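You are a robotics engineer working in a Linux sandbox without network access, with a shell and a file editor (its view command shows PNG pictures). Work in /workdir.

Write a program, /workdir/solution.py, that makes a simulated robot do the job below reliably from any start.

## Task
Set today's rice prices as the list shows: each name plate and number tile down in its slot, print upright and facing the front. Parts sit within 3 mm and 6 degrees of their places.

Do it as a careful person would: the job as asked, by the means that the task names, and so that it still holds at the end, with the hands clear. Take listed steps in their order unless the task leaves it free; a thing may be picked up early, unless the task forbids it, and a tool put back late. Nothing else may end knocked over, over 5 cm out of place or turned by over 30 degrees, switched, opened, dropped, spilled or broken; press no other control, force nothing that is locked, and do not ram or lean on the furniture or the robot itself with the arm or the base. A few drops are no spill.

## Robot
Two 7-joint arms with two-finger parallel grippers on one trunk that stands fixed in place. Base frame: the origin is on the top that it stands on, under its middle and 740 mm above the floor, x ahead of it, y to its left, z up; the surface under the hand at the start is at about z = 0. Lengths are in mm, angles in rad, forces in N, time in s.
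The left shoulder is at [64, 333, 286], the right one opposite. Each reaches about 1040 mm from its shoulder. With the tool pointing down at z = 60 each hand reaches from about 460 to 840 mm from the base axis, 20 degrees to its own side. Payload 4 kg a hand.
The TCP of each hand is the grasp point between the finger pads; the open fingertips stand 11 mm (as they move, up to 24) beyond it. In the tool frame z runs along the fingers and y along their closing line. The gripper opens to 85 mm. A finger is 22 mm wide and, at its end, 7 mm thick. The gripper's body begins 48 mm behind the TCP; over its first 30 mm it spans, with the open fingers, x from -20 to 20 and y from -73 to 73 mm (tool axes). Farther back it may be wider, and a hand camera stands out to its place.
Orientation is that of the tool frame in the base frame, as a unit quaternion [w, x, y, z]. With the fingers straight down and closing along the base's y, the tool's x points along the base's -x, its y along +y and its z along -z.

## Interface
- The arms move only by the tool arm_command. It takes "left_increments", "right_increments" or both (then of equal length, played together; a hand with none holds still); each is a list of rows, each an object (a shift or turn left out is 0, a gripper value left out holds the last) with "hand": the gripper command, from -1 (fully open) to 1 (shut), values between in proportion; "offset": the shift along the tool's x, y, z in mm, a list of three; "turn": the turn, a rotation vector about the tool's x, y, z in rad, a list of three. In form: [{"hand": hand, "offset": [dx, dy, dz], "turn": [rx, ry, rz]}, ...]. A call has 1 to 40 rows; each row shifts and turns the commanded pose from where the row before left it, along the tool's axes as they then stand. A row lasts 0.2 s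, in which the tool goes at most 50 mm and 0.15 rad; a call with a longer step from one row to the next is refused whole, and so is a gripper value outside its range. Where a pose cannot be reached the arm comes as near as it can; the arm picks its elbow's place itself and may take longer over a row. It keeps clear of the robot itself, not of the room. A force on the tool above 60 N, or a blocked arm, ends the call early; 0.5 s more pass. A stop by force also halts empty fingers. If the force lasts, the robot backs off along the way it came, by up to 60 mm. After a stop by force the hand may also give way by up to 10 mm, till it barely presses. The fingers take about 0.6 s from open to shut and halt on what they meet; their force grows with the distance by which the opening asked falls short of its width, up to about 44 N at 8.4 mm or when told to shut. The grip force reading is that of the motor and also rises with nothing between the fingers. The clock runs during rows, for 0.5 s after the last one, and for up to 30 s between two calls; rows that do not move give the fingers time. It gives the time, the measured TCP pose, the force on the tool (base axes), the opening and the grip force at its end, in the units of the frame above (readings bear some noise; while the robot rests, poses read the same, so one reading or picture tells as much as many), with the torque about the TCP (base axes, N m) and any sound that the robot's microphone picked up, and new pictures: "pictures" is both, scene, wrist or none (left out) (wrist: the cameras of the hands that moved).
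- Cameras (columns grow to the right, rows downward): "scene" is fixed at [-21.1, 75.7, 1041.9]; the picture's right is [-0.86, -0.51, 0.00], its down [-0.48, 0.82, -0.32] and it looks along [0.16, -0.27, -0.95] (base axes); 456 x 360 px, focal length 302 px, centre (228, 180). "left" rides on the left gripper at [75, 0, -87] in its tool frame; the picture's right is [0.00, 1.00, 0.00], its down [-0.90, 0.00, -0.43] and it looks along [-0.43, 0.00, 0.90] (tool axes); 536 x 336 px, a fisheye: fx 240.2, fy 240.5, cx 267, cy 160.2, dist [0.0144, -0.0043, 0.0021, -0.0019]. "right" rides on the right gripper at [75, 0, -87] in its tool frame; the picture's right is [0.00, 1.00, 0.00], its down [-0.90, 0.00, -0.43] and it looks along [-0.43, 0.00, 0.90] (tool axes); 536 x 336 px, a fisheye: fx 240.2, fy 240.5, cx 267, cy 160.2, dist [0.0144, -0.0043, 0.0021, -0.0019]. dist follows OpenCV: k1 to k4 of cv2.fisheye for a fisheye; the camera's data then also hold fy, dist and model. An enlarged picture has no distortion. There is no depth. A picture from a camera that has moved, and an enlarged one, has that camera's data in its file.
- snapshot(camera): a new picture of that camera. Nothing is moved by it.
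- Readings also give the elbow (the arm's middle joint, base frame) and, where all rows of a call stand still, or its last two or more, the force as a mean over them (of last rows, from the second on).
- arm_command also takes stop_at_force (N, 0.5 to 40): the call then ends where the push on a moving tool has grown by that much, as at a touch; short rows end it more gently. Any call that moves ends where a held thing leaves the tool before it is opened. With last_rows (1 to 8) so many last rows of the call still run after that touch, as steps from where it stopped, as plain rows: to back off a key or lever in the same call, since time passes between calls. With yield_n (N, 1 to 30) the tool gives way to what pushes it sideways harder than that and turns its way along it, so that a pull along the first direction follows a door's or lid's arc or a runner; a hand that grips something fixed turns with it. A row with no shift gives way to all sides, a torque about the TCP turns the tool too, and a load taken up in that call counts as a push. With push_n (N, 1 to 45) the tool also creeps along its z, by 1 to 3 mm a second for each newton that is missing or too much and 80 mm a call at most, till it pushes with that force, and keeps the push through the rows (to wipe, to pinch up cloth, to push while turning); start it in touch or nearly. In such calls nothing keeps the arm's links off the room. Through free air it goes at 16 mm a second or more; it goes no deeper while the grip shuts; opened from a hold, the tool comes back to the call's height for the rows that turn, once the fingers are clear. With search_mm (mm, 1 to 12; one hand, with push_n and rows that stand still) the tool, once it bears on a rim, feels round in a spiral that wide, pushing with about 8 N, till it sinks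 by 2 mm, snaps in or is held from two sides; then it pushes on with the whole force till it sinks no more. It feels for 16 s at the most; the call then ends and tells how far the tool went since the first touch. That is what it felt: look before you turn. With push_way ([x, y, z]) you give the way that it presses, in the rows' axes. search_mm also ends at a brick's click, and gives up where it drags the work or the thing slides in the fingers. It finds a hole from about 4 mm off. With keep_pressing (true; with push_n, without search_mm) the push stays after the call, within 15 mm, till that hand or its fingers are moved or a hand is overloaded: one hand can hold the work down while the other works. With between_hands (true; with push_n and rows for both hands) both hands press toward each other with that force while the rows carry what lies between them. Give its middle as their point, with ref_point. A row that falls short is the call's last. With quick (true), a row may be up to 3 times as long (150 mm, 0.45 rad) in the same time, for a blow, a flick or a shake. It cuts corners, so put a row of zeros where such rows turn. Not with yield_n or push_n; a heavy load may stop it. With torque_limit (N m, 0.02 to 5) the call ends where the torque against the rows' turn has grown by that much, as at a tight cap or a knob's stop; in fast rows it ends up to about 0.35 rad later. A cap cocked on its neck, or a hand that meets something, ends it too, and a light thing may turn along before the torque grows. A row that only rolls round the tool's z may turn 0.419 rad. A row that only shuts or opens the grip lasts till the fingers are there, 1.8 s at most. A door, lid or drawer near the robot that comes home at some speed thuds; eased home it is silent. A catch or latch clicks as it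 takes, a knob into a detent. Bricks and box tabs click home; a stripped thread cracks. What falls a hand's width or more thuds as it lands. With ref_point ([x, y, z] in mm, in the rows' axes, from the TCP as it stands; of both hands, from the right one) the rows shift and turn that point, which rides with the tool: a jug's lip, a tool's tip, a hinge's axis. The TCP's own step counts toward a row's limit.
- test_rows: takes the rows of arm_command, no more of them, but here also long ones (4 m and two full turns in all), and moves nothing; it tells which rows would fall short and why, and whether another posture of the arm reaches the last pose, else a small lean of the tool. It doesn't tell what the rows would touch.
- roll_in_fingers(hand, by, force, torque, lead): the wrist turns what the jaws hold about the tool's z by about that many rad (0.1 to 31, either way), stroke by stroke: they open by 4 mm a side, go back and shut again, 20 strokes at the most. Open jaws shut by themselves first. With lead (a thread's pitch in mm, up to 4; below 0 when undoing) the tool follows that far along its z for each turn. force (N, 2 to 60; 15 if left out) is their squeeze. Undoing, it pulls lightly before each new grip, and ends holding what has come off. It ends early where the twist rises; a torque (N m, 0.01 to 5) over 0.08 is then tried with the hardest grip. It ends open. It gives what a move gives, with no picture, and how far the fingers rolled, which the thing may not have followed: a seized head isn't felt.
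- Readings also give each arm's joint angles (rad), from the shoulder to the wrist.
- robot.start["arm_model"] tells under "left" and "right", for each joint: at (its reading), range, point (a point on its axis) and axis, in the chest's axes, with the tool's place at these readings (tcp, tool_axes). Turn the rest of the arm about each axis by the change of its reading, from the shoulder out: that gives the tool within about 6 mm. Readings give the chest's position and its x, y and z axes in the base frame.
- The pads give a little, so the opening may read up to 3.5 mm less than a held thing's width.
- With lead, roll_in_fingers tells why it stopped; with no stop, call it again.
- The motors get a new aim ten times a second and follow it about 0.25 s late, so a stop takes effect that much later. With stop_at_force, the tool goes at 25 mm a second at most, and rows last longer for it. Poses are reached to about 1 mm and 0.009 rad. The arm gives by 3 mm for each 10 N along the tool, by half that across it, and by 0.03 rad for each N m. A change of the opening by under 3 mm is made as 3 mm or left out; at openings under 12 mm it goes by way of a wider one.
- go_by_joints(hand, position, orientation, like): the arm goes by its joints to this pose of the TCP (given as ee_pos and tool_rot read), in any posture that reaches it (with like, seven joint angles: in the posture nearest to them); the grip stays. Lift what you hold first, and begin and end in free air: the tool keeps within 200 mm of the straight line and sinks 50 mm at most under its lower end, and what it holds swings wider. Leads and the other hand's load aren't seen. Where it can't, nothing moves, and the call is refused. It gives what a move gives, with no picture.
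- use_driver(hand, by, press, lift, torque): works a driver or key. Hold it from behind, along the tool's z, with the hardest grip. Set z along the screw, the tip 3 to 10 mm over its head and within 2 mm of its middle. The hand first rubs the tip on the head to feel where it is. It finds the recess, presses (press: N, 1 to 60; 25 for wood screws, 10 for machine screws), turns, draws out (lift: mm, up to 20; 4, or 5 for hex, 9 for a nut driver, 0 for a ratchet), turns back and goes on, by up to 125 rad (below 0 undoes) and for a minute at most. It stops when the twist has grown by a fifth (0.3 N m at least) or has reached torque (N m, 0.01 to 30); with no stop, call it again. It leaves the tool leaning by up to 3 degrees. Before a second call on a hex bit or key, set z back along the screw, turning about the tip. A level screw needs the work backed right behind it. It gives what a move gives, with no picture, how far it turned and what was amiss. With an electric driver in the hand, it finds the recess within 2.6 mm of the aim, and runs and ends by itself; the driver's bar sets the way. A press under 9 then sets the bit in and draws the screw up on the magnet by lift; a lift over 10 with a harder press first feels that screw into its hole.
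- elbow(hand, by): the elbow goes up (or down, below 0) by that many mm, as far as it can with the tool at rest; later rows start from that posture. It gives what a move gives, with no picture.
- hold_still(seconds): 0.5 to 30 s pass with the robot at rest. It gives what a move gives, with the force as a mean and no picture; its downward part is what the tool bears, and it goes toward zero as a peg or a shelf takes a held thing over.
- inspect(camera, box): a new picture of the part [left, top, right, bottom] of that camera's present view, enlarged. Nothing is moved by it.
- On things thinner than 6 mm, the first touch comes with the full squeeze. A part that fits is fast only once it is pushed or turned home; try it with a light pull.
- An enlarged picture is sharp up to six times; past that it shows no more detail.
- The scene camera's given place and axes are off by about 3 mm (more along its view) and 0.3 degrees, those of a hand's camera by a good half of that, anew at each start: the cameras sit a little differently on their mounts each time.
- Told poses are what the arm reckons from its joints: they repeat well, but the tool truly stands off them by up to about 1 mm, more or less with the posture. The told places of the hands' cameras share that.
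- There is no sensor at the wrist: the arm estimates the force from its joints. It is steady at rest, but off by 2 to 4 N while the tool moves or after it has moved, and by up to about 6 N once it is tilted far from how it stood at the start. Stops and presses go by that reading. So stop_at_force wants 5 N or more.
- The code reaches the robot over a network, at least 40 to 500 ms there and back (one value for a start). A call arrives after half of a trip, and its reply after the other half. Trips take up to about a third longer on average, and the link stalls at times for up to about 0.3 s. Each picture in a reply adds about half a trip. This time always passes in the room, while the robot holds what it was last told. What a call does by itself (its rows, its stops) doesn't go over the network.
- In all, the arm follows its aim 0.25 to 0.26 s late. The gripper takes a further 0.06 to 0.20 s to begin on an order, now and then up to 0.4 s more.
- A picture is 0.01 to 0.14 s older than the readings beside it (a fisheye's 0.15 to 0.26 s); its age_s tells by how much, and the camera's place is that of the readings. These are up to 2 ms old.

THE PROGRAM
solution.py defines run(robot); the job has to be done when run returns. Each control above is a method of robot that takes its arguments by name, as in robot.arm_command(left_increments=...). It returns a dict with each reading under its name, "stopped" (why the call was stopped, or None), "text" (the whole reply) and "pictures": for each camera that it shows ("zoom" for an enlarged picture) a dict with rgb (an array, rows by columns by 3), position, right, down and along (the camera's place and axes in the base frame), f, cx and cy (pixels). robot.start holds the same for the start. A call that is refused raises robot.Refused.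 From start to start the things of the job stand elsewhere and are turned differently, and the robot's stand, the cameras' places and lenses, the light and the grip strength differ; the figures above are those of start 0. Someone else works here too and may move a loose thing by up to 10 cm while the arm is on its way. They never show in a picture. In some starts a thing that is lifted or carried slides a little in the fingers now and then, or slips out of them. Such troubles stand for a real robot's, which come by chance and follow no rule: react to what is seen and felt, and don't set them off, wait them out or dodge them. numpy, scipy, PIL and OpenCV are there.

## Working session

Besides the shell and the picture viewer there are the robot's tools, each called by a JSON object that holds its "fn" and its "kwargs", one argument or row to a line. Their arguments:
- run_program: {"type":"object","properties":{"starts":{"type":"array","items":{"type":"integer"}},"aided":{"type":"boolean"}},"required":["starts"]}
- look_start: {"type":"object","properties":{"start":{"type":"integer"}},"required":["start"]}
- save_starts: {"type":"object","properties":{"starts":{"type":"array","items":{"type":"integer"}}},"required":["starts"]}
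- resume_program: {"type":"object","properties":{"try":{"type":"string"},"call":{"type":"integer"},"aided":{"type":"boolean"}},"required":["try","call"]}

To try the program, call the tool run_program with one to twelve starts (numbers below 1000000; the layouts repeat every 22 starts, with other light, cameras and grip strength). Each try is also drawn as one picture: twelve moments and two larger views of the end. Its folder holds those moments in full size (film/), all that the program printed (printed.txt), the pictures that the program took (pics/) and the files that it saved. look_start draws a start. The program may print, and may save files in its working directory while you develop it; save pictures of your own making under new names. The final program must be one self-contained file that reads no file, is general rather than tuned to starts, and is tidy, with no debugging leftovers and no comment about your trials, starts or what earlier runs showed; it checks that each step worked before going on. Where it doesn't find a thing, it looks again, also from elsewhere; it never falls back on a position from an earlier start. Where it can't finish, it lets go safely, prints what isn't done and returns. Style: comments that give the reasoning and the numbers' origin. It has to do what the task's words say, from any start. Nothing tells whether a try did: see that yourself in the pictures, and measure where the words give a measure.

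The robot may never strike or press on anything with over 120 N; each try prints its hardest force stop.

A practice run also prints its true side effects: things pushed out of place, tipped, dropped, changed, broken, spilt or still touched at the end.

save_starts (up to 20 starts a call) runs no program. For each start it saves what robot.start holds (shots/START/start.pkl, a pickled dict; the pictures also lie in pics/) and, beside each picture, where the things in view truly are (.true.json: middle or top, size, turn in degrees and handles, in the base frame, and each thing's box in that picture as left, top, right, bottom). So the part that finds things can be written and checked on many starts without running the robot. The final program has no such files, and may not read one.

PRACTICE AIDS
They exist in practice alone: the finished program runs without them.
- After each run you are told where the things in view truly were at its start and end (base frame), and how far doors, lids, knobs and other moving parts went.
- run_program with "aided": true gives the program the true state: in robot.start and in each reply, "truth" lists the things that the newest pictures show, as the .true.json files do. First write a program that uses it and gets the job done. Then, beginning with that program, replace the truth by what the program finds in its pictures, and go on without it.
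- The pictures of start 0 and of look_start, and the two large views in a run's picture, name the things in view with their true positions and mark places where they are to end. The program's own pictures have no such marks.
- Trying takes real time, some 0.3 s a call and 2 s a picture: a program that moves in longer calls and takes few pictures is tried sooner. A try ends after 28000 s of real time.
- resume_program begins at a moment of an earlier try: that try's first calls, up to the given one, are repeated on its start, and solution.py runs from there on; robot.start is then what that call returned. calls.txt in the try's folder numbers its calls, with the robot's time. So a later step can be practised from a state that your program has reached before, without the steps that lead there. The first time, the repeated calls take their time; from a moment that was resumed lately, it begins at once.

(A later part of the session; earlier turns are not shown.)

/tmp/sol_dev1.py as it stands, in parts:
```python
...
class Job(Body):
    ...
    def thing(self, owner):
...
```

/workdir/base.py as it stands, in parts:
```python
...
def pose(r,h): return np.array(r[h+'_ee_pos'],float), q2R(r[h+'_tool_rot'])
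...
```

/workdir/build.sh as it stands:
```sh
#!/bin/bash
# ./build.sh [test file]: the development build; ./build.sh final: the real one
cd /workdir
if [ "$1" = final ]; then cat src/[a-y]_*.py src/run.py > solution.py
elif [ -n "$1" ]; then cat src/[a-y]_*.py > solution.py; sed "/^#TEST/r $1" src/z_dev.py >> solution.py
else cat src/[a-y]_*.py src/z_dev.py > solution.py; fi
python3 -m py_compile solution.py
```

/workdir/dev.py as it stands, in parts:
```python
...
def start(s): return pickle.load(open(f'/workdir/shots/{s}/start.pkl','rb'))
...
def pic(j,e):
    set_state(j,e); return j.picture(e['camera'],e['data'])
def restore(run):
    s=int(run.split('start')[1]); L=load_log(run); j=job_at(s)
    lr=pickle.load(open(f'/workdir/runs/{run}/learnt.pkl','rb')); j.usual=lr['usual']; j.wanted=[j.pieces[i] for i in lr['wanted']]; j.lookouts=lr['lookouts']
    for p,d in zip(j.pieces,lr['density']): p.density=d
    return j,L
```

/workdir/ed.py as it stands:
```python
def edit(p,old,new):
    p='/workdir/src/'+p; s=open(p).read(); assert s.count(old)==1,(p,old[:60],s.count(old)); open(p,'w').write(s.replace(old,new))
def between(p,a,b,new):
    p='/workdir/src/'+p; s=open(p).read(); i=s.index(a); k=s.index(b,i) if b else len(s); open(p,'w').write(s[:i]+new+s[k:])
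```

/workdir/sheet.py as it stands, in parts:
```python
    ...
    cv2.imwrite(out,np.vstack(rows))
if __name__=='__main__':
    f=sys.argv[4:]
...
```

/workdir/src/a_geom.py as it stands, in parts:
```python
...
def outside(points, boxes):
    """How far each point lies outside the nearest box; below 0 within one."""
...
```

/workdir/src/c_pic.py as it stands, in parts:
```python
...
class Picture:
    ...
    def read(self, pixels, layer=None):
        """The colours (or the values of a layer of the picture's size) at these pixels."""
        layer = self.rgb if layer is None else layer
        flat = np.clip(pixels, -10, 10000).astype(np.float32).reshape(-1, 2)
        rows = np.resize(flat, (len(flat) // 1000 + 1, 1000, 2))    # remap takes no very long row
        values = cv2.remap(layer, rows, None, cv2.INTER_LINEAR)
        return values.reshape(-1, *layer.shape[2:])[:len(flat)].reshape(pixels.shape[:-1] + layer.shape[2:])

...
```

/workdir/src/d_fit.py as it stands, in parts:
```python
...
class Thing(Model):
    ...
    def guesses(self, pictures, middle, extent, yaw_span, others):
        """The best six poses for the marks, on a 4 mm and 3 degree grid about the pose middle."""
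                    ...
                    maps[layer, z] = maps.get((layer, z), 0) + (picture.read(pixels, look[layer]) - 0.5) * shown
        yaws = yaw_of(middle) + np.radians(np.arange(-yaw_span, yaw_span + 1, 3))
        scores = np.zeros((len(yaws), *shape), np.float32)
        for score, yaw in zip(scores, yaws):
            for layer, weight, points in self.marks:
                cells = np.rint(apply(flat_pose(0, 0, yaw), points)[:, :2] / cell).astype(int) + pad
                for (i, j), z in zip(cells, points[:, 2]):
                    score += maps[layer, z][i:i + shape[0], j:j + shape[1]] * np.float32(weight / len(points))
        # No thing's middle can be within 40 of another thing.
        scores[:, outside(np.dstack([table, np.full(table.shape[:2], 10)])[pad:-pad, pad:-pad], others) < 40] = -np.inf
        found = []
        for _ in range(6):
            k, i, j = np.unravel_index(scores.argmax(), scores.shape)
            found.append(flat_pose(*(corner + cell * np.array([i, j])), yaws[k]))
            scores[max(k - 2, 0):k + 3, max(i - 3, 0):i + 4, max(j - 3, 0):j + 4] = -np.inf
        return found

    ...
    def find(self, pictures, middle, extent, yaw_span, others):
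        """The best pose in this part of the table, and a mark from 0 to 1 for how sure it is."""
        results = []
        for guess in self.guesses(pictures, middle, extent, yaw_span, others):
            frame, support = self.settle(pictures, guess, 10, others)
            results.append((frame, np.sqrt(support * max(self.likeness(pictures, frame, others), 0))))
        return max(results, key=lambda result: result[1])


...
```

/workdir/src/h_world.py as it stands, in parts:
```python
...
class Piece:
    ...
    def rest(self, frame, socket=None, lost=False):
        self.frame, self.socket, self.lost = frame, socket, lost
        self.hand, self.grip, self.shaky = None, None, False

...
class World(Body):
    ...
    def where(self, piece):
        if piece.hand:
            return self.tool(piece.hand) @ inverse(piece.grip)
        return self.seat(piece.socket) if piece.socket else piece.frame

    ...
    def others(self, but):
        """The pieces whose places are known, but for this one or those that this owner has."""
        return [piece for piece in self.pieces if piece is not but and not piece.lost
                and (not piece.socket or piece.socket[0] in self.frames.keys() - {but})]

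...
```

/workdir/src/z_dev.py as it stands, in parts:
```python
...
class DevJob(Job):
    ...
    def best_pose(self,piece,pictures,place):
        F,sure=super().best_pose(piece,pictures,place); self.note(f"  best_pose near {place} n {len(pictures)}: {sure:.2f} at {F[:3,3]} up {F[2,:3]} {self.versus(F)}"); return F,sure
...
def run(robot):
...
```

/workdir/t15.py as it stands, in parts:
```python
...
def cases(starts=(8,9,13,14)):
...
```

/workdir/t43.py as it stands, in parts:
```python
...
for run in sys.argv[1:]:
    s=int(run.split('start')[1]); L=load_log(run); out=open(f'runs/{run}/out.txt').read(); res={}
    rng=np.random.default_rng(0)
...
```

View /workdir/view/a.png

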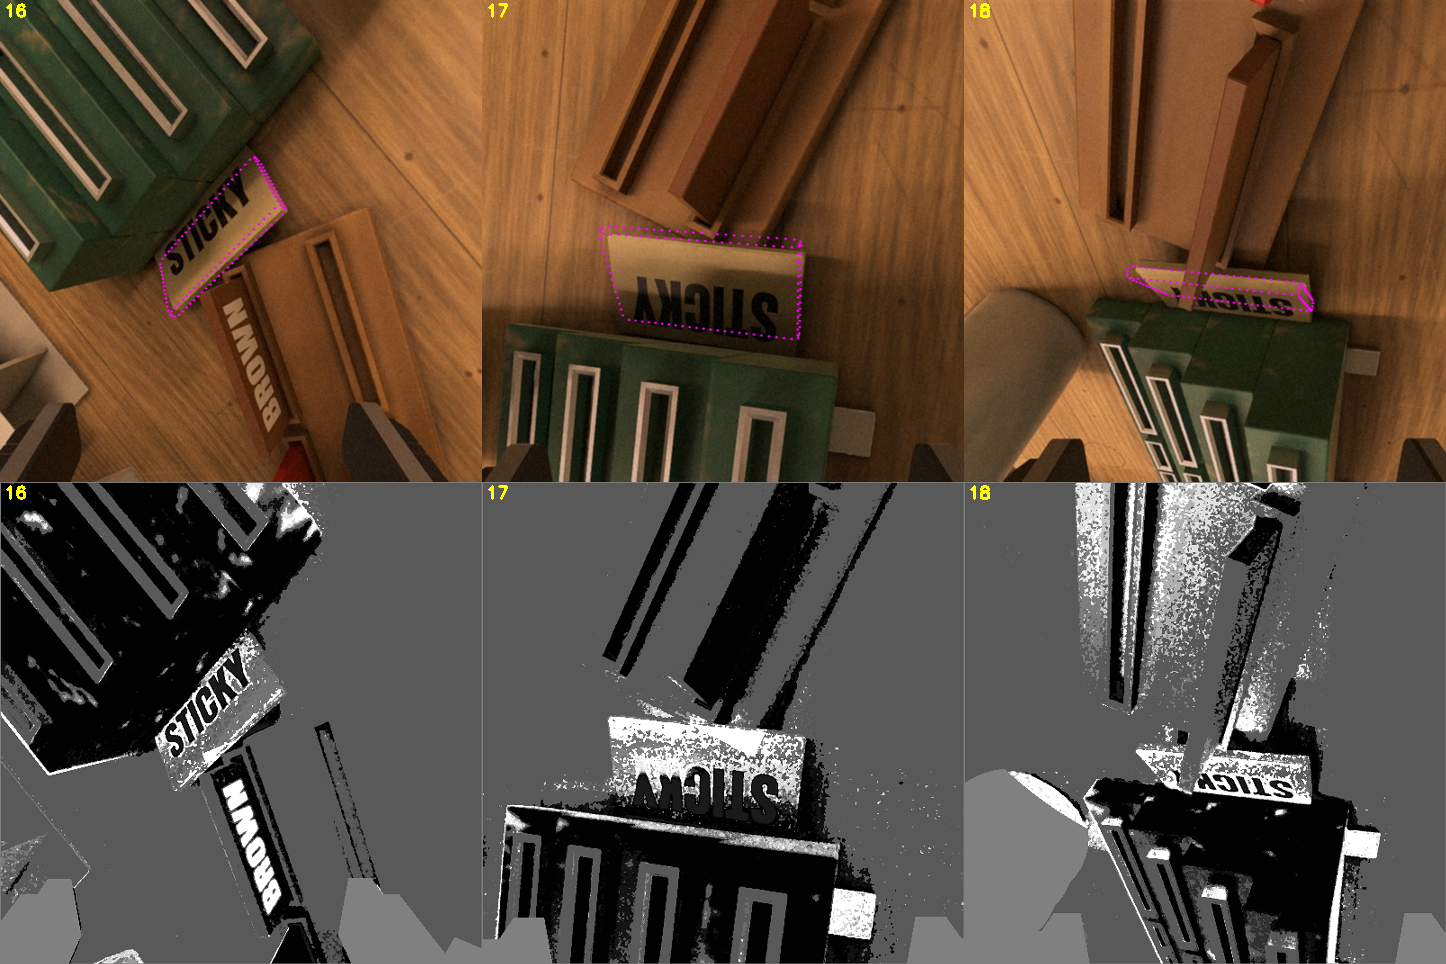

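```bash
cd /workdir && export OMP_NUM_THREADS=1; cat > /tmp/e1.py <<'EOF'
from ed import *
edit('d_fit.py','''        # No thing's middle can be within 40 of another thing.
        scores[:, outside(np.dstack([table, np.full(table.shape[:2], 10)])[pad:-pad, pad:-pad], others) < 40] = -np.inf
        found = []
''','''        # No thing's middle can be within 40 of another thing, unless that is as small as a piece.
        large = [box for box in others if box[1].max() > 60]
        scores[:, outside(np.dstack([table, np.full(table.shape[:2], 10)])[pad:-pad, pad:-pad], large) < 40] = -np.inf
        found = []
''')
edit('d_fit.py','''        for guess in self.guesses(pictures, middle, extent, yaw_span, others):''','''        for guess in [middle] + self.guesses(pictures, middle, extent, yaw_span, others):''')
EOF
python3 /tmp/e1.py; cat > t45.py <<'EOF'
# benchmark of best_pose: cases from all logs
from dev import *
import re, t26, copy
def new_cases(run):
    j,L=restore(run); out=open(f'runs/{run}/out.txt').read(); name=None
    for m in re.finditer(r"p(\d+)\]   best_pose near \[([^\]]*)\] n (\d)",out):
        i,n=int(m[1]),int(m[3]); place=np.array(m[2].split(),float)
        if n<2: continue
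        E=L[i-n+1:i+1]; P=[pic(j,e) for e in E]
        lost=[k for k,p in enumerate(j.pieces) if p.lost]
        src=np.array(re.findall(r"SEARCH from \[([^\]]*)\]",out[:m.start()])[-1].split(),float)
        k=min(lost,key=lambda k:np.linalg.norm(j.pieces[k].frame[:3,3]-src))
        name=NAMES13[k]; T=[t for e in E for t in e['truth'] or [] if name in t['name']]
        T=[t for t in T if not any(np.linalg.norm(j.where(q)[:3,3]-t['centre'])<6 for q in j.others(j.pieces[k]))]
        yield f'{run[-2:]}.{i}',j,j.pieces[k],P,place,(T[0] if T else None)
NAMES13=['white','sticky','red rice','brown','four','seven','six','two','eight','three','five','four','six']
def old_cases(s):
    for s,d,j,piece,far,near in t26.cases([s]):
        P=[pic(j,e) for e in near]; true=near[0]['extra']['true']
        yield f'o{s}.{d}',j,piece,P,np.array(true['centre'])+(12,-9,0),true
if __name__=='__main__':
  for src in sys.argv[1].split(','):
    for name,j,piece,P,place,true in (old_cases(int(src)) if src.isdigit() else new_cases(src)):
        if sys.argv[2:] and name not in sys.argv[2:]: continue
        t=time.time(); j.chance=np.random.default_rng(0); F,sure=j.best_pose(piece,P,place); t=time.time()-t
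        err=np.linalg.norm(F[:3,3]-true['centre']) if true else 999; tilt=abs(np.degrees(np.arccos(min(abs(F[2,2]),1)))-min(true['tilt'],180-true['tilt'])) if true else 99
        fa=[]
        if err<10:
            piece.rest(F); rng=np.random.default_rng(len(name)+int(name.split('.')[1]))
            far=[q for q in j.pieces if q.socket and np.linalg.norm(j.where(q)[:3,3]-place)>190]
            hard=[q for q in far if j.pieces.index(q) in (0,1,3,6,12,4,11)]
            for q in rng.permutation(hard or far)[:1]:
                so=q.socket; q.rest(pose(place),lost=True); fa.append((j.pieces.index(q),round(float(j.best_pose(q,P,place)[1]),2))); q.rest(None,so)
        print(name,NAMES13[j.pieces.index(piece)],f'sure {sure:.2f} err {err:.1f} tilt {tilt:.0f} false',fa,f'{t:.0f}s',flush=True)
EOF
(python3 t45.py 015_start12,015_start15,015_start16,8,9,13,14 > /tmp/b0.txt 2>&1 &) ; sleep 45; cat /tmp/b0.txt; ./build.sh
```

```text
12.18 sticky sure 0.15 err 8.6 tilt 26 false [(6, 0.32)] 6s
12.21 sticky sure 0.31 err 2.9 tilt 11 false [(0, 0.16)] 10s
```

{"fn": "run_program", "kwargs": {
  "starts": [17,18,19,22,23,24,25,26,27,28,29,30],
  "aided": true
}}

```text
start 17: the program ran to its end; ended at 1292 s after 564 calls; force stops 0; side effects: none; picture: runs/016_start17/film.png
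truly, at the start (base frame, mm): red rice plate middle [167.0, 187.0, 48.0], turned -66.0 degrees; white rice plate middle [116.0, 164.0, 48.0], turned -66.0 degrees; brown rice plate middle [217.0, 77.0, 48.0], turned -66.0 degrees; sticky rice plate middle [165.0, 54.0, 48.0], turned -66.0 degrees; number five tile middle [360.0, -399.0, 48.0], turned -88.0 degrees; number two tile middle [310.0, -401.0, 48.0], turned -88.0 degrees; number four tile middle [260.0, -403.0, 48.0], turned -88.0 degrees; number four tile middle [362.0, -469.0, 48.0], turned -88.0 degrees; number eight tile middle [312.0, -471.0, 48.0], turned -88.0 degrees; number seven tile middle [262.0, -473.0, 48.0], turned -88.0 degrees; number six tile middle [364.0, -539.0, 48.0], turned -88.0 degrees; number six tile middle [264.0, -543.0, 48.0], turned -88.0 degrees; rice price list middle [541.0, -258.0, 173.0], turned -88.0 degrees; number three tile middle [314.0, -541.0, 48.0], turned -88.0 degrees; right clip middle [554.0, 69.0, 53.0], turned to -0.0 degrees (shut 0.0, open 100.0); digit holder middle [312.0, -471.0, 15.0], turned -88.0 degrees
truly, at the end (base frame, mm): red rice plate middle [331.0, -107.0, 122.0], turned -91.0 degrees; white rice plate middle [285.0, -106.0, 98.0], turned -91.0 degrees; brown rice plate middle [239.0, -106.0, 74.0], turned -91.0 degrees; sticky rice plate middle [193.0, -106.0, 50.0], turned -91.0 degrees; number five tile middle [284.0, -200.0, 98.0], turned -91.0 degrees; number two tile middle [191.0, -253.0, 50.0], turned -91.0 degrees; number four tile middle [237.0, -253.0, 74.0], turned -91.0 degrees; number four tile middle [283.0, -254.0, 98.0], turned -91.0 degrees; number eight tile middle [329.0, -255.0, 122.0], turned -91.0 degrees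; number seven tile middle [192.0, -199.0, 50.0], turned -91.0 degrees; number six tile middle [238.0, -199.0, 74.0], turned -91.0 degrees; number six tile middle [330.0, -201.0, 122.0], turned -91.0 degrees; number three tile middle [313.0, -541.0, 48.0], turned -88.0 degrees; flour carton middle [511.0, 405.0, 45.0], turned -92.0 degrees; digit holder middle [311.0, -471.0, 15.0], turned -88.0 degrees; salt carton middle [493.0, -739.0, 45.0], turned -90.0 degrees
truly, parts that move: right clip turns from 0 (shut) to 100 (open) degrees: -0 at the start, -0 to -0 on the way, -0 at the end
[119s c55 p12] TROUBLE plate from seat 2: it slipped out of the fingers
[688s c331 p53] TROUBLE tile from seat 3: it slipped out of the fingers
[731s c351 p59] TROUBLE tile from seat 3: no grip gets at it
[766s c355 p60] TROUBLE tile from seat 5: it was not where it had been
[844s c387 p67] TROUBLE tile from seat 5: it slipped out of the fingers
[1039s c456 p78] TROUBLE tile from seat 5: it did not go into the socket
END undone [] cpu 189 clock 1291.7

start 18: the program ran to its end; ended at 635 s after 337 calls; force stops 0; side effects: none; picture: runs/016_start18/film.png
truly, at the start (base frame, mm): red rice plate middle [231.0, 101.0, 48.0], turned -74.0 degrees; white rice plate middle [178.0, 85.0, 48.0], turned -74.0 degrees; brown rice plate middle [265.0, -14.0, 48.0], turned -74.0 degrees; sticky rice plate middle [211.0, -30.0, 48.0], turned -74.0 degrees; number five tile middle [317.0, -491.0, 48.0], turned -99.0 degrees; number two tile middle [268.0, -483.0, 48.0], turned -99.0 degrees; number four tile middle [218.0, -476.0, 48.0], turned -99.0 degrees; number four tile middle [307.0, -560.0, 48.0], turned -99.0 degrees; number eight tile middle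 [257.0, -552.0, 48.0], turned -99.0 degrees; number seven tile middle [208.0, -545.0, 48.0], turned -99.0 degrees; number six tile middle [297.0, -629.0, 48.0], turned -99.0 degrees; number six tile middle [198.0, -614.0, 48.0], turned -99.0 degrees; box lid middle [589.0, 65.0, 67.0], turned -97.0 degrees; rice price list middle [595.0, -330.0, 173.0], turned -96.0 degrees; right clip middle [577.0, -33.0, 53.0], turned to -0.0 degrees (shut 0.0, open 100.0); number three tile middle [247.0, -622.0, 48.0], turned -99.0 degrees
truly, at the end (base frame, mm): red rice plate middle [360.0, -216.0, 122.0], turned -89.0 degrees; white rice plate middle [314.0, -218.0, 98.0], turned -89.0 degrees; brown rice plate middle [268.0, -219.0, 74.0], turned -89.0 degrees; sticky rice plate middle [222.0, -220.0, 50.0], turned -89.0 degrees; number five tile middle [316.0, -311.0, 98.0], turned -89.0 degrees; number two tile middle [224.0, -366.0, 50.0], turned -89.0 degrees; number four tile middle [270.0, -366.0, 74.0], turned -89.0 degrees; number four tile middle [317.0, -365.0, 98.0], turned -89.0 degrees; number eight tile middle [362.0, -364.0, 122.0], turned -89.0 degrees; number seven tile middle [223.0, -313.0, 50.0], turned -89.0 degrees; number six tile middle [270.0, -312.0, 74.0], turned -89.0 degrees; number six tile middle [361.0, -310.0, 122.0], turned -89.0 degrees; number three tile middle [247.0, -621.0, 48.0], turned -98.0 degrees; digit holder middle [257.0, -552.0, 15.0], turned -98.0 degrees; flour carton middle [523.0, 301.0, 45.0], turned -90.0 degrees
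truly, parts that move: right clip turns from 0 (shut) to 100 (open) degrees: -0 at the start, -0 to -0 on the way, -0 at the end
[204s c100 p18] TROUBLE tile from seat 4: it slipped out of the fingers
END undone [] cpu 59 clock 634.9

start 19: the program ran to its end; ended at 863 s after 377 calls; force stops 0; side effects: none; picture: runs/016_start19/film.png
truly, at the start (base frame, mm): red rice plate middle [185.0, 30.0, 48.0], turned -100.0 degrees; white rice plate middle [130.0, 40.0, 48.0], turned -100.0 degrees; brown rice plate middle [164.0, -88.0, 48.0], turned -100.0 degrees; sticky rice plate middle [108.0, -78.0, 48.0], turned -100.0 degrees; number five tile middle [346.0, -477.0, 48.0], turned -82.0 degrees; number two tile middle [297.0, -484.0, 48.0], turned -82.0 degrees; number four tile middle [247.0, -491.0, 48.0], turned -82.0 degrees; number four tile middle [356.0, -546.0, 48.0], turned -82.0 degrees; number eight tile middle [306.0, -553.0, 48.0], turned -82.0 degrees; number seven tile middle [257.0, -560.0, 48.0], turned -82.0 degrees; number six tile middle [365.0, -616.0, 48.0], turned -82.0 degrees; number six tile middle [266.0, -629.0, 48.0], turned -82.0 degrees; box lid middle [569.0, 23.0, 67.0], turned -100.0 degrees; right clip middle [552.0, -74.0, 53.0], turned to -0.0 degrees (shut 0.0, open 100.0); clip box middle [569.0, 23.0, 32.0], turned -100.0 degrees; left clip middle [587.0, 120.0, 53.0], turned to -0.0 degrees (shut 0.0, open 100.0)
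truly, at the end (base frame, mm): red rice plate middle [324.0, -246.0, 122.0], turned -92.0 degrees; white rice plate middle [278.0, -244.0, 98.0], turned -92.0 degrees; brown rice plate middle [233.0, -243.0, 74.0], turned -92.0 degrees; sticky rice plate middle [187.0, -241.0, 50.0], turned -92.0 degrees; number five tile middle [276.0, -337.0, 98.0], turned -92.0 degrees; number two tile middle [181.0, -388.0, 50.0], turned -92.0 degrees; number four tile middle [227.0, -390.0, 74.0], turned -92.0 degrees; number four tile middle [273.0, -392.0, 98.0], turned -92.0 degrees; number eight tile middle [319.0, -393.0, 122.0], turned -92.0 degrees; number seven tile middle [183.0, -334.0, 50.0], turned -92.0 degrees; number six tile middle [229.0, -335.0, 74.0], turned -92.0 degrees; number six tile middle [321.0, -339.0, 122.0], turned -92.0 degrees; number three tile middle [315.0, -623.0, 48.0], turned -82.0 degrees; digit holder middle [306.0, -553.0, 15.0], turned -82.0 degrees; flour carton middle [517.0, 262.0, 45.0], turned -93.0 degrees
truly, parts that move: right clip turns from 0 (shut) to 100 (open) degrees: -0 at the start, -0 to -0 on the way, -0 at the end; left clip turns from 0 (shut) to 100 (open) degrees: -0 at the start, -0 to -0 on the way, -0 at the end
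[433s c191 p30] TROUBLE plate from seat 1: it slipped out of the fingers
[621s c272 p48] TROUBLE plate from seat 3: the plate holder was not where it had been
[627s c277 p51] TROUBLE plate from seat 3: the plate holder was not where it had been
[633s c282 p54] TROUBLE plate from seat 3: the plate holder was not where it had been
[732s c329 p64] TROUBLE plate from seat 3: it was not where it had been
END undone [] cpu 90 clock 862.7

start 22: the program ran to its end; ended at 148 s after 72 calls; force stops 0; side effects: none; picture: runs/016_start22/film.png
truly, at the start (base frame, mm): red rice plate middle [191.0, 189.0, 48.0], turned -80.0 degrees; white rice plate middle [135.0, 179.0, 48.0], turned -80.0 degrees; brown rice plate middle [212.0, 71.0, 48.0], turned -80.0 degrees; sticky rice plate middle [157.0, 61.0, 48.0], turned -80.0 degrees; number five tile middle [284.0, -346.0, 48.0], turned -101.0 degrees; number two tile middle [234.0, -337.0, 48.0], turned -101.0 degrees; number four tile middle [185.0, -327.0, 48.0], turned -101.0 degrees; number four tile middle [270.0, -415.0, 48.0], turned -101.0 degrees; number eight tile middle [221.0, -406.0, 48.0], turned -101.0 degrees; number seven tile middle [172.0, -396.0, 48.0], turned -101.0 degrees; number six tile middle [257.0, -484.0, 48.0], turned -101.0 degrees; number six tile middle [159.0, -465.0, 48.0], turned -101.0 degrees; rice price list middle [589.0, -213.0, 173.0], turned -84.0 degrees; right clip middle [584.0, 114.0, 53.0], turned to -0.0 degrees (shut 0.0, open 100.0); salt carton middle [577.0, -697.0, 45.0], turned -86.0 degrees; box lid middle [593.0, 212.0, 67.0], turned -95.0 degrees
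truly, at the end (base frame, mm): red rice plate middle [191.0, 189.0, 48.0], turned -80.0 degrees; white rice plate middle [135.0, 179.0, 48.0], turned -80.0 degrees; brown rice plate middle [212.0, 71.0, 48.0], turned -80.0 degrees; sticky rice plate middle [157.0, 61.0, 48.0], turned -80.0 degrees; number five tile middle [284.0, -346.0, 48.0], turned -101.0 degrees; number two tile middle [234.0, -337.0, 48.0], turned -101.0 degrees; number four tile middle [185.0, -327.0, 48.0], turned -101.0 degrees; number four tile middle [270.0, -415.0, 48.0], turned -101.0 degrees; number eight tile middle [221.0, -406.0, 48.0], turned -101.0 degrees; number seven tile middle [172.0, -396.0, 48.0], turned -101.0 degrees; number six tile middle [257.0, -484.0, 48.0], turned -101.0 degrees; number six tile middle [159.0, -465.0, 48.0], turned -101.0 degrees; left clip middle [602.0, 310.0, 53.0], turned to -0.0 degrees (shut 0.0, open 100.0); flour carton middle [519.0, 446.0, 45.0], turned -88.0 degrees; box lid middle [593.0, 212.0, 67.0], turned -95.0 degrees; number three tile middle [208.0, -474.0, 48.0], turned -101.0 degrees
truly, parts that move: right clip turns from 0 (shut) to 100 (open) degrees: -0 at the start, -0 to -0 on the way, -0 at the end; left clip turns from 0 (shut) to 100 (open) degrees: -0 at the start, -0 to -0 on the way, -0 at the end
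the board is not to be seen; looking again
    raise Trouble(f"the {NAMES[owner]} is not to be seen")
<run_path>.Trouble: the board is not to be seen
    raise Trouble(f"the {NAMES[owner]} is not to be seen")
<run_path>.Trouble: the list is not to be seen
END undone [] cpu 67 clock 147.4

start 23: the program ran to its end; ended at 168 s after 72 calls; force stops 0; side effects: none; picture: runs/016_start23/film.png
truly, at the start (base frame, mm): red rice plate middle [228.0, 151.0, 48.0], turned -78.0 degrees; white rice plate middle [173.0, 140.0, 48.0], turned -78.0 degrees; brown rice plate middle [253.0, 34.0, 48.0], turned -78.0 degrees; sticky rice plate middle [198.0, 22.0, 48.0], turned -78.0 degrees; number five tile middle [480.0, -429.0, 48.0], turned -88.0 degrees; number two tile middle [430.0, -430.0, 48.0], turned -88.0 degrees; number four tile middle [381.0, -432.0, 48.0], turned -88.0 degrees; number four tile middle [483.0, -499.0, 48.0], turned -88.0 degrees; number eight tile middle [433.0, -500.0, 48.0], turned -88.0 degrees; number seven tile middle [383.0, -502.0, 48.0], turned -88.0 degrees; number six tile middle [485.0, -569.0, 48.0], turned -88.0 degrees; number six tile middle [385.0, -572.0, 48.0], turned -88.0 degrees; number three tile middle [435.0, -570.0, 48.0], turned -88.0 degrees; digit holder middle [433.0, -500.0, 15.0], turned -88.0 degrees; rice price list middle [638.0, -238.0, 173.0], turned -87.0 degrees; right clip middle [595.0, 36.0, 53.0], turned to -0.0 degrees (shut 0.0, open 100.0)
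truly, at the end (base frame, mm): red rice plate middle [228.0, 151.0, 48.0], turned -78.0 degrees; white rice plate middle [173.0, 140.0, 48.0], turned -78.0 degrees; brown rice plate middle [253.0, 34.0, 48.0], turned -78.0 degrees; sticky rice plate middle [198.0, 22.0, 48.0], turned -78.0 degrees; number five tile middle [480.0, -429.0, 48.0], turned -88.0 degrees; number two tile middle [430.0, -430.0, 48.0], turned -88.0 degrees; number four tile middle [381.0, -432.0, 48.0], turned -88.0 degrees; number four tile middle [483.0, -499.0, 48.0], turned -88.0 degrees; number eight tile middle [433.0, -500.0, 48.0], turned -88.0 degrees; number seven tile middle [383.0, -502.0, 48.0], turned -88.0 degrees; number six tile middle [485.0, -569.0, 48.0], turned -88.0 degrees; number six tile middle [385.0, -572.0, 48.0], turned -88.0 degrees; flour carton middle [524.0, 366.0, 45.0], turned -87.0 degrees; left clip middle [609.0, 232.0, 53.0], turned to -0.0 degrees (shut 0.0, open 100.0); number three tile middle [435.0, -570.0, 48.0], turned -88.0 degrees; digit holder middle [433.0, -500.0, 15.0], turned -88.0 degrees
truly, parts that move: right clip turns from 0 (shut) to 100 (open) degrees: -0 at the start, -0 to -0 on the way, -0 at the end; left clip turns from 0 (shut) to 100 (open) degrees: -0 at the start, -0 to -0 on the way, -0 at the end
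the board is not to be seen; looking again
    raise Trouble(f"the {NAMES[owner]} is not to be seen")
<run_path>.Trouble: the board is not to be seen
    raise Trouble(f"the {NAMES[owner]} is not to be seen")
<run_path>.Trouble: the list is not to be seen
END undone [] cpu 67 clock 166.4

start 24: the program ran to its end; ended at 533 s after 282 calls; force stops 0; side effects: none; picture: runs/016_start24/film.png
truly, at the start (base frame, mm): red rice plate middle [387.0, 629.0, 48.0], turned -97.0 degrees; white rice plate middle [331.0, 636.0, 48.0], turned -97.0 degrees; brown rice plate middle [371.0, 510.0, 48.0], turned -97.0 degrees; sticky rice plate middle [316.0, 517.0, 48.0], turned -97.0 degrees; number five tile middle [223.0, 91.0, 48.0], turned -82.0 degrees; number two tile middle [174.0, 84.0, 48.0], turned -82.0 degrees; number four tile middle [124.0, 77.0, 48.0], turned -82.0 degrees; number four tile middle [233.0, 22.0, 48.0], turned -82.0 degrees; number eight tile middle [184.0, 15.0, 48.0], turned -82.0 degrees; number seven tile middle [135.0, 7.0, 48.0], turned -82.0 degrees; number six tile middle [244.0, -47.0, 48.0], turned -82.0 degrees; number six tile middle [145.0, -62.0, 48.0], turned -82.0 degrees; rice price list middle [522.0, 166.0, 173.0], turned -93.0 degrees; plate holder middle [351.0, 573.0, 15.0], turned -97.0 degrees; right clip middle [591.0, 481.0, 53.0], turned to -0.0 degrees (shut 0.0, open 100.0); box lid middle [615.0, 577.0, 67.0], turned -104.0 degrees
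truly, at the end (base frame, mm): red rice plate middle [353.0, 324.0, 122.0], turned -96.0 degrees; white rice plate middle [308.0, 330.0, 98.0], turned -96.0 degrees; brown rice plate middle [262.0, 334.0, 74.0], turned -96.0 degrees; sticky rice plate middle [216.0, 339.0, 50.0], turned -96.0 degrees; number five tile middle [298.0, 237.0, 98.0], turned -96.0 degrees; number two tile middle [201.0, 193.0, 50.0], turned -96.0 degrees; number four tile middle [292.0, 183.0, 98.0], turned -96.0 degrees; number four tile middle [247.0, 187.0, 74.0], turned -96.0 degrees; number eight tile middle [338.0, 179.0, 122.0], turned -96.0 degrees; number seven tile middle [206.0, 247.0, 50.0], turned -96.0 degrees; number six tile middle [252.0, 242.0, 74.0], turned -96.0 degrees; number six tile middle [344.0, 231.0, 122.0], turned -96.0 degrees; salt carton middle [459.0, -319.0, 45.0], turned -95.0 degrees; plate holder middle [351.0, 573.0, 15.0], turned -97.0 degrees
truly, parts that move: right clip turns from 0 (shut) to 100 (open) degrees: -0 at the start, -0 to -0 on the way, -0 at the end
END undone [] cpu 40 clock 533.1

start 25: the program ran to its end; ended at 647 s after 313 calls; force stops 0; side effects: none; picture: runs/016_start25/film.png
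truly, at the start (base frame, mm): red rice plate middle [246.0, 131.0, 48.0], turned -83.0 degrees; white rice plate middle [191.0, 124.0, 48.0], turned -83.0 degrees; brown rice plate middle [262.0, 12.0, 48.0], turned -83.0 degrees; sticky rice plate middle [206.0, 5.0, 48.0], turned -83.0 degrees; number five tile middle [299.0, -418.0, 48.0], turned -73.0 degrees; number two tile middle [251.0, -432.0, 48.0], turned -73.0 degrees; number four tile middle [203.0, -446.0, 48.0], turned -73.0 degrees; number four tile middle [319.0, -485.0, 48.0], turned -73.0 degrees; number eight tile middle [271.0, -499.0, 48.0], turned -73.0 degrees; number seven tile middle [223.0, -513.0, 48.0], turned -73.0 degrees; number six tile middle [339.0, -552.0, 48.0], turned -73.0 degrees; number six tile middle [243.0, -580.0, 48.0], turned -73.0 degrees; number three tile middle [291.0, -566.0, 48.0], turned -73.0 degrees; salt carton middle [515.0, -788.0, 45.0], turned -87.0 degrees; digit holder middle [271.0, -499.0, 15.0], turned -73.0 degrees; right clip middle [537.0, 23.0, 53.0], turned to -0.0 degrees (shut 0.0, open 100.0)
truly, at the end (base frame, mm): red rice plate middle [323.0, -165.0, 122.0], turned -88.0 degrees; white rice plate middle [277.0, -166.0, 98.0], turned -88.0 degrees; brown rice plate middle [231.0, -168.0, 74.0], turned -88.0 degrees; sticky rice plate middle [185.0, -170.0, 50.0], turned -88.0 degrees; number five tile middle [280.0, -259.0, 98.0], turned -88.0 degrees; number two tile middle [190.0, -317.0, 50.0], turned -88.0 degrees; number four tile middle [236.0, -314.0, 74.0], turned -88.0 degrees; number four tile middle [282.0, -314.0, 98.0], turned -88.0 degrees; number eight tile middle [327.0, -312.0, 122.0], turned -88.0 degrees; number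 seven tile middle [188.0, -262.0, 50.0], turned -88.0 degrees; number six tile middle [234.0, -260.0, 74.0], turned -88.0 degrees; number six tile middle [326.0, -257.0, 122.0], turned -88.0 degrees; number three tile middle [291.0, -566.0, 48.0], turned -74.0 degrees; flour carton middle [478.0, 356.0, 45.0], turned -89.0 degrees; digit holder middle [271.0, -499.0, 15.0], turned -74.0 degrees
truly, parts that move: right clip turns from 0 (shut) to 100 (open) degrees: -0 at the start, -0 to -0 on the way, -0 at the end
END undone [] cpu 58 clock 646.7

start 26: the program ran to its end; ended at 623 s after 301 calls; force stops 0; side effects: none; picture: runs/016_start26/film.png
truly, at the start (base frame, mm): red rice plate middle [224.0, 152.0, 48.0], turned -107.0 degrees; white rice plate middle [171.0, 168.0, 48.0], turned -107.0 degrees; brown rice plate middle [189.0, 37.0, 48.0], turned -107.0 degrees; sticky rice plate middle [135.0, 53.0, 48.0], turned -107.0 degrees; number five tile middle [368.0, -468.0, 48.0], turned -111.0 degrees; number two tile middle [322.0, -450.0, 48.0], turned -111.0 degrees; number four tile middle [275.0, -432.0, 48.0], turned -111.0 degrees; number four tile middle [343.0, -533.0, 48.0], turned -111.0 degrees; number eight tile middle [297.0, -516.0, 48.0], turned -111.0 degrees; number seven tile middle [250.0, -498.0, 48.0], turned -111.0 degrees; number six tile middle [318.0, -599.0, 48.0], turned -111.0 degrees; number six tile middle [225.0, -563.0, 48.0], turned -111.0 degrees; number three tile middle [272.0, -581.0, 48.0], turned -111.0 degrees; digit holder middle [297.0, -516.0, 15.0], turned -111.0 degrees; rice price list middle [551.0, -245.0, 173.0], turned -92.0 degrees; right clip middle [548.0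, 53.0, 53.0], turned to -0.0 degrees (shut 0.0, open 100.0)
truly, at the end (base frame, mm): red rice plate middle [341.0, -142.0, 122.0], turned -86.0 degrees; white rice plate middle [295.0, -145.0, 98.0], turned -86.0 degrees; brown rice plate middle [249.0, -149.0, 74.0], turned -86.0 degrees; sticky rice plate middle [204.0, -152.0, 50.0], turned -86.0 degrees; number five tile middle [301.0, -238.0, 98.0], turned -86.0 degrees; number two tile middle [214.0, -298.0, 50.0], turned -86.0 degrees; number four tile middle [305.0, -293.0, 98.0], turned -86.0 degrees; number four tile middle [260.0, -295.0, 74.0], turned -87.0 degrees; number eight tile middle [351.0, -289.0, 122.0], turned -86.0 degrees; number seven tile middle [210.0, -246.0, 50.0], turned -86.0 degrees; number six tile middle [255.0, -241.0, 74.0], turned -86.0 degrees; number six tile middle [347.0, -235.0, 122.0], turned -86.0 degrees; number three tile middle [271.0, -580.0, 48.0], turned -111.0 degrees; flour carton middle [476.0, 383.0, 45.0], turned -87.0 degrees; digit holder middle [296.0, -515.0, 15.0], turned -111.0 degrees
truly, parts that move: right clip turns from 0 (shut) to 100 (open) degrees: -0 at the start, -0 to -0 on the way, -0 at the end
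END undone [] cpu 47 clock 622.7

start 27: the program ran to its end; ended at 585 s after 301 calls; force stops 0; side effects: none; picture: runs/016_start27/film.png
truly, at the start (base frame, mm): red rice plate middle [228.0, 93.0, 48.0], turned -64.0 degrees; white rice plate middle [177.0, 69.0, 48.0], turned -64.0 degrees; brown rice plate middle [280.0, -15.0, 48.0], turned -64.0 degrees; sticky rice plate middle [229.0, -39.0, 48.0], turned -64.0 degrees; number five tile middle [373.0, -493.0, 48.0], turned -107.0 degrees; number two tile middle [326.0, -479.0, 48.0], turned -107.0 degrees; number four tile middle [278.0, -465.0, 48.0], turned -107.0 degrees; number four tile middle [353.0, -560.0, 48.0], turned -107.0 degrees; number eight tile middle [305.0, -546.0, 48.0], turned -107.0 degrees; number seven tile middle [258.0, -532.0, 48.0], turned -107.0 degrees; number six tile middle [333.0, -628.0, 48.0], turned -107.0 degrees; number six tile middle [238.0, -599.0, 48.0], turned -107.0 degrees; right clip middle [581.0, -56.0, 53.0], turned to -0.0 degrees (shut 0.0, open 100.0); box lid middle [602.0, 41.0, 67.0], turned -102.0 degrees; clip box middle [602.0, 41.0, 32.0], turned -102.0 degrees; left clip middle [623.0, 137.0, 53.0], turned to -0.0 degrees (shut 0.0, open 100.0)
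truly, at the end (base frame, mm): red rice plate middle [349.0, -219.0, 122.0], turned -94.0 degrees; white rice plate middle [303.0, -216.0, 98.0], turned -94.0 degrees; brown rice plate middle [257.0, -213.0, 74.0], turned -94.0 degrees; sticky rice plate middle [211.0, -209.0, 50.0], turned -94.0 degrees; number five tile middle [296.0, -309.0, 98.0], turned -94.0 degrees; number two tile middle [200.0, -356.0, 50.0], turned -94.0 degrees; number four tile middle [246.0, -360.0, 74.0], turned -94.0 degrees; number four tile middle [292.0, -363.0, 98.0], turned -94.0 degrees; number eight tile middle [338.0, -366.0, 122.0], turned -94.0 degrees; number seven tile middle [204.0, -303.0, 50.0], turned -94.0 degrees; number six tile middle [250.0, -306.0, 74.0], turned -94.0 degrees; number six tile middle [342.0, -312.0, 122.0], turned -94.0 degrees; number three tile middle [285.0, -613.0, 48.0], turned -106.0 degrees; digit holder middle [305.0, -546.0, 15.0], turned -106.0 degrees
truly, parts that move: right clip turns from 0 (shut) to 100 (open) degrees: -0 at the start, -0 to -0 on the way, -0 at the end; left clip turns from 0 (shut) to 100 (open) degrees: -0 at the start, -0 to -0 on the way, -0 at the end
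END undone [] cpu 49 clock 585.2

start 28: the program ran to its end; ended at 658 s after 313 calls; force stops 0; side effects: none; picture: runs/016_start28/film.png
truly, at the start (base frame, mm): red rice plate middle [234.0, 48.0, 48.0], turned -115.0 degrees; white rice plate middle [184.0, 72.0, 48.0], turned -115.0 degrees; brown rice plate middle [184.0, -61.0, 48.0], turned -115.0 degrees; sticky rice plate middle [133.0, -37.0, 48.0], turned -115.0 degrees; number five tile middle [330.0, -507.0, 48.0], turned -73.0 degrees; number two tile middle [282.0, -522.0, 48.0], turned -73.0 degrees; number four tile middle [234.0, -537.0, 48.0], turned -73.0 degrees; number four tile middle [351.0, -574.0, 48.0], turned -73.0 degrees; number eight tile middle [303.0, -589.0, 48.0], turned -73.0 degrees; number seven tile middle [255.0, -604.0, 48.0], turned -73.0 degrees; number six tile middle [371.0, -641.0, 48.0], turned -73.0 degrees; number six tile middle [276.0, -671.0, 48.0], turned -73.0 degrees; box lid middle [573.0, 53.0, 67.0], turned -98.0 degrees; right clip middle [559.0, -45.0, 53.0], turned to -0.0 degrees (shut 0.0, open 100.0); clip box middle [573.0, 53.0, 32.0], turned -98.0 degrees; left clip middle [587.0, 150.0, 53.0], turned to -0.0 degrees (shut 0.0, open 100.0)
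truly, at the end (base frame, mm): red rice plate middle [339.0, -224.0, 122.0], turned -90.0 degrees; white rice plate middle [293.0, -224.0, 98.0], turned -90.0 degrees; brown rice plate middle [247.0, -225.0, 74.0], turned -90.0 degrees; sticky rice plate middle [201.0, -225.0, 50.0], turned -90.0 degrees; number five tile middle [293.0, -317.0, 98.0], turned -90.0 degrees; number two tile middle [201.0, -372.0, 50.0], turned -90.0 degrees; number four tile middle [247.0, -372.0, 74.0], turned -90.0 degrees; number four tile middle [293.0, -371.0, 98.0], turned -90.0 degrees; number eight tile middle [339.0, -372.0, 122.0], turned -90.0 degrees; number seven tile middle [201.0, -318.0, 50.0], turned -90.0 degrees; number six tile middle [339.0, -318.0, 122.0], turned -90.0 degrees; number six tile middle [247.0, -318.0, 74.0], turned -90.0 degrees; number three tile middle [324.0, -656.0, 48.0], turned -73.0 degrees; digit holder middle [303.0, -589.0, 15.0], turned -73.0 degrees; flour carton middle [511.0, 290.0, 45.0], turned -91.0 degrees
truly, parts that move: right clip turns from 0 (shut) to 100 (open) degrees: -0 at the start, -0 to -0 on the way, -0 at the end; left clip turns from 0 (shut) to 100 (open) degrees: -0 at the start, -0 to -0 on the way, -0 at the end
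END undone [] cpu 64 clock 657.9

start 29: the program ran to its end; ended at 593 s after 302 calls; force stops 0; side effects: none; picture: runs/016_start29/film.png
truly, at the start (base frame, mm): red rice plate middle [228.0, 209.0, 48.0], turned -79.0 degrees; white rice plate middle [173.0, 199.0, 48.0], turned -79.0 degrees; brown rice plate middle [250.0, 92.0, 48.0], turned -79.0 degrees; sticky rice plate middle [195.0, 81.0, 48.0], turned -79.0 degrees; number five tile middle [388.0, -395.0, 48.0], turned -119.0 degrees; number two tile middle [345.0, -371.0, 48.0], turned -119.0 degrees; number four tile middle [301.0, -346.0, 48.0], turned -119.0 degrees; number four tile middle [355.0, -456.0, 48.0], turned -119.0 degrees; number eight tile middle [311.0, -432.0, 48.0], turned -119.0 degrees; number seven tile middle [267.0, -408.0, 48.0], turned -119.0 degrees; number six tile middle [321.0, -517.0, 48.0], turned -119.0 degrees; number six tile middle [233.0, -469.0, 48.0], turned -119.0 degrees; number three tile middle [277.0, -493.0, 48.0], turned -119.0 degrees; digit holder middle [311.0, -432.0, 15.0], turned -119.0 degrees; right clip middle [556.0, 122.0, 53.0], turned to -0.0 degrees (shut 0.0, open 100.0); rice price list middle [575.0, -215.0, 173.0], turned -84.0 degrees
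truly, at the end (base frame, mm): red rice plate middle [358.0, -82.0, 122.0], turned -84.0 degrees; white rice plate middle [312.0, -87.0, 98.0], turned -83.0 degrees; brown rice plate middle [266.0, -93.0, 74.0], turned -83.0 degrees; sticky rice plate middle [220.0, -98.0, 50.0], turned -84.0 degrees; number five tile middle [323.0, -179.0, 98.0], turned -84.0 degrees; number two tile middle [237.0, -244.0, 50.0], turned -84.0 degrees; number four tile middle [329.0, -234.0, 98.0], turned -83.0 degrees; number four tile middle [283.0, -238.0, 74.0], turned -84.0 degrees; number eight tile middle [375.0, -229.0, 122.0], turned -83.0 degrees; number seven tile middle [231.0, -191.0, 50.0], turned -83.0 degrees; number six tile middle [277.0, -184.0, 74.0], turned -83.0 degrees; number six tile middle [368.0, -175.0, 122.0], turned -83.0 degrees; number three tile middle [277.0, -493.0, 48.0], turned -119.0 degrees; flour carton middle [469.0, 449.0, 45.0], turned -84.0 degrees; digit holder middle [310.0, -431.0, 15.0], turned -119.0 degrees
truly, parts that move: right clip turns from 0 (shut) to 100 (open) degrees: -0 at the start, -0 to -0 on the way, -0 at the end
END undone [] cpu 44 clock 593.3

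start 30: the program ran to its end; ended at 505 s after 294 calls; force stops 0; side effects: none; picture: runs/016_start30/film.png
truly, at the start (base frame, mm): red rice plate middle [225.0, 209.0, 48.0], turned -100.0 degrees; white rice plate middle [170.0, 219.0, 48.0], turned -100.0 degrees; brown rice plate middle [204.0, 91.0, 48.0], turned -100.0 degrees; sticky rice plate middle [149.0, 101.0, 48.0], turned -100.0 degrees; number five tile middle [296.0, -338.0, 48.0], turned -99.0 degrees; number two tile middle [247.0, -330.0, 48.0], turned -99.0 degrees; number four tile middle [198.0, -323.0, 48.0], turned -99.0 degrees; number four tile middle [286.0, -407.0, 48.0], turned -99.0 degrees; number eight tile middle [237.0, -399.0, 48.0], turned -99.0 degrees; number seven tile middle [187.0, -392.0, 48.0], turned -99.0 degrees; number six tile middle [276.0, -476.0, 48.0], turned -99.0 degrees; number six tile middle [177.0, -461.0, 48.0], turned -99.0 degrees; rice price list middle [584.0, -137.0, 173.0], turned -84.0 degrees; right clip middle [585.0, 144.0, 53.0], turned to -0.0 degrees (shut 0.0, open 100.0); salt carton middle [602.0, -667.0, 45.0], turned -84.0 degrees; box lid middle [591.0, 242.0, 67.0], turned -93.0 degrees
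truly, at the end (base frame, mm): red rice plate middle [380.0, -54.0, 122.0], turned -85.0 degrees; white rice plate middle [334.0, -58.0, 98.0], turned -85.0 degrees; brown rice plate middle [288.0, -62.0, 74.0], turned -86.0 degrees; sticky rice plate middle [243.0, -65.0, 50.0], turned -86.0 degrees; number five tile middle [341.0, -150.0, 98.0], turned -85.0 degrees; number two tile middle [254.0, -212.0, 50.0], turned -86.0 degrees; number four tile middle [346.0, -205.0, 98.0], turned -85.0 degrees; number four tile middle [300.0, -208.0, 74.0], turned -86.0 degrees; number eight tile middle [392.0, -201.0, 122.0], turned -85.0 degrees; number seven tile middle [250.0, -158.0, 50.0], turned -85.0 degrees; number six tile middle [296.0, -154.0, 74.0], turned -85.0 degrees; number six tile middle [388.0, -147.0, 122.0], turned -86.0 degrees; number three tile middle [226.0, -468.0, 48.0], turned -99.0 degrees; flour carton middle [510.0, 473.0, 45.0], turned -86.0 degrees
truly, parts that move: right clip turns from 0 (shut) to 100 (open) degrees: -0 at the start, -0 to -0 on the way, -0 at the end
END undone [] cpu 38 clock 504.7
```

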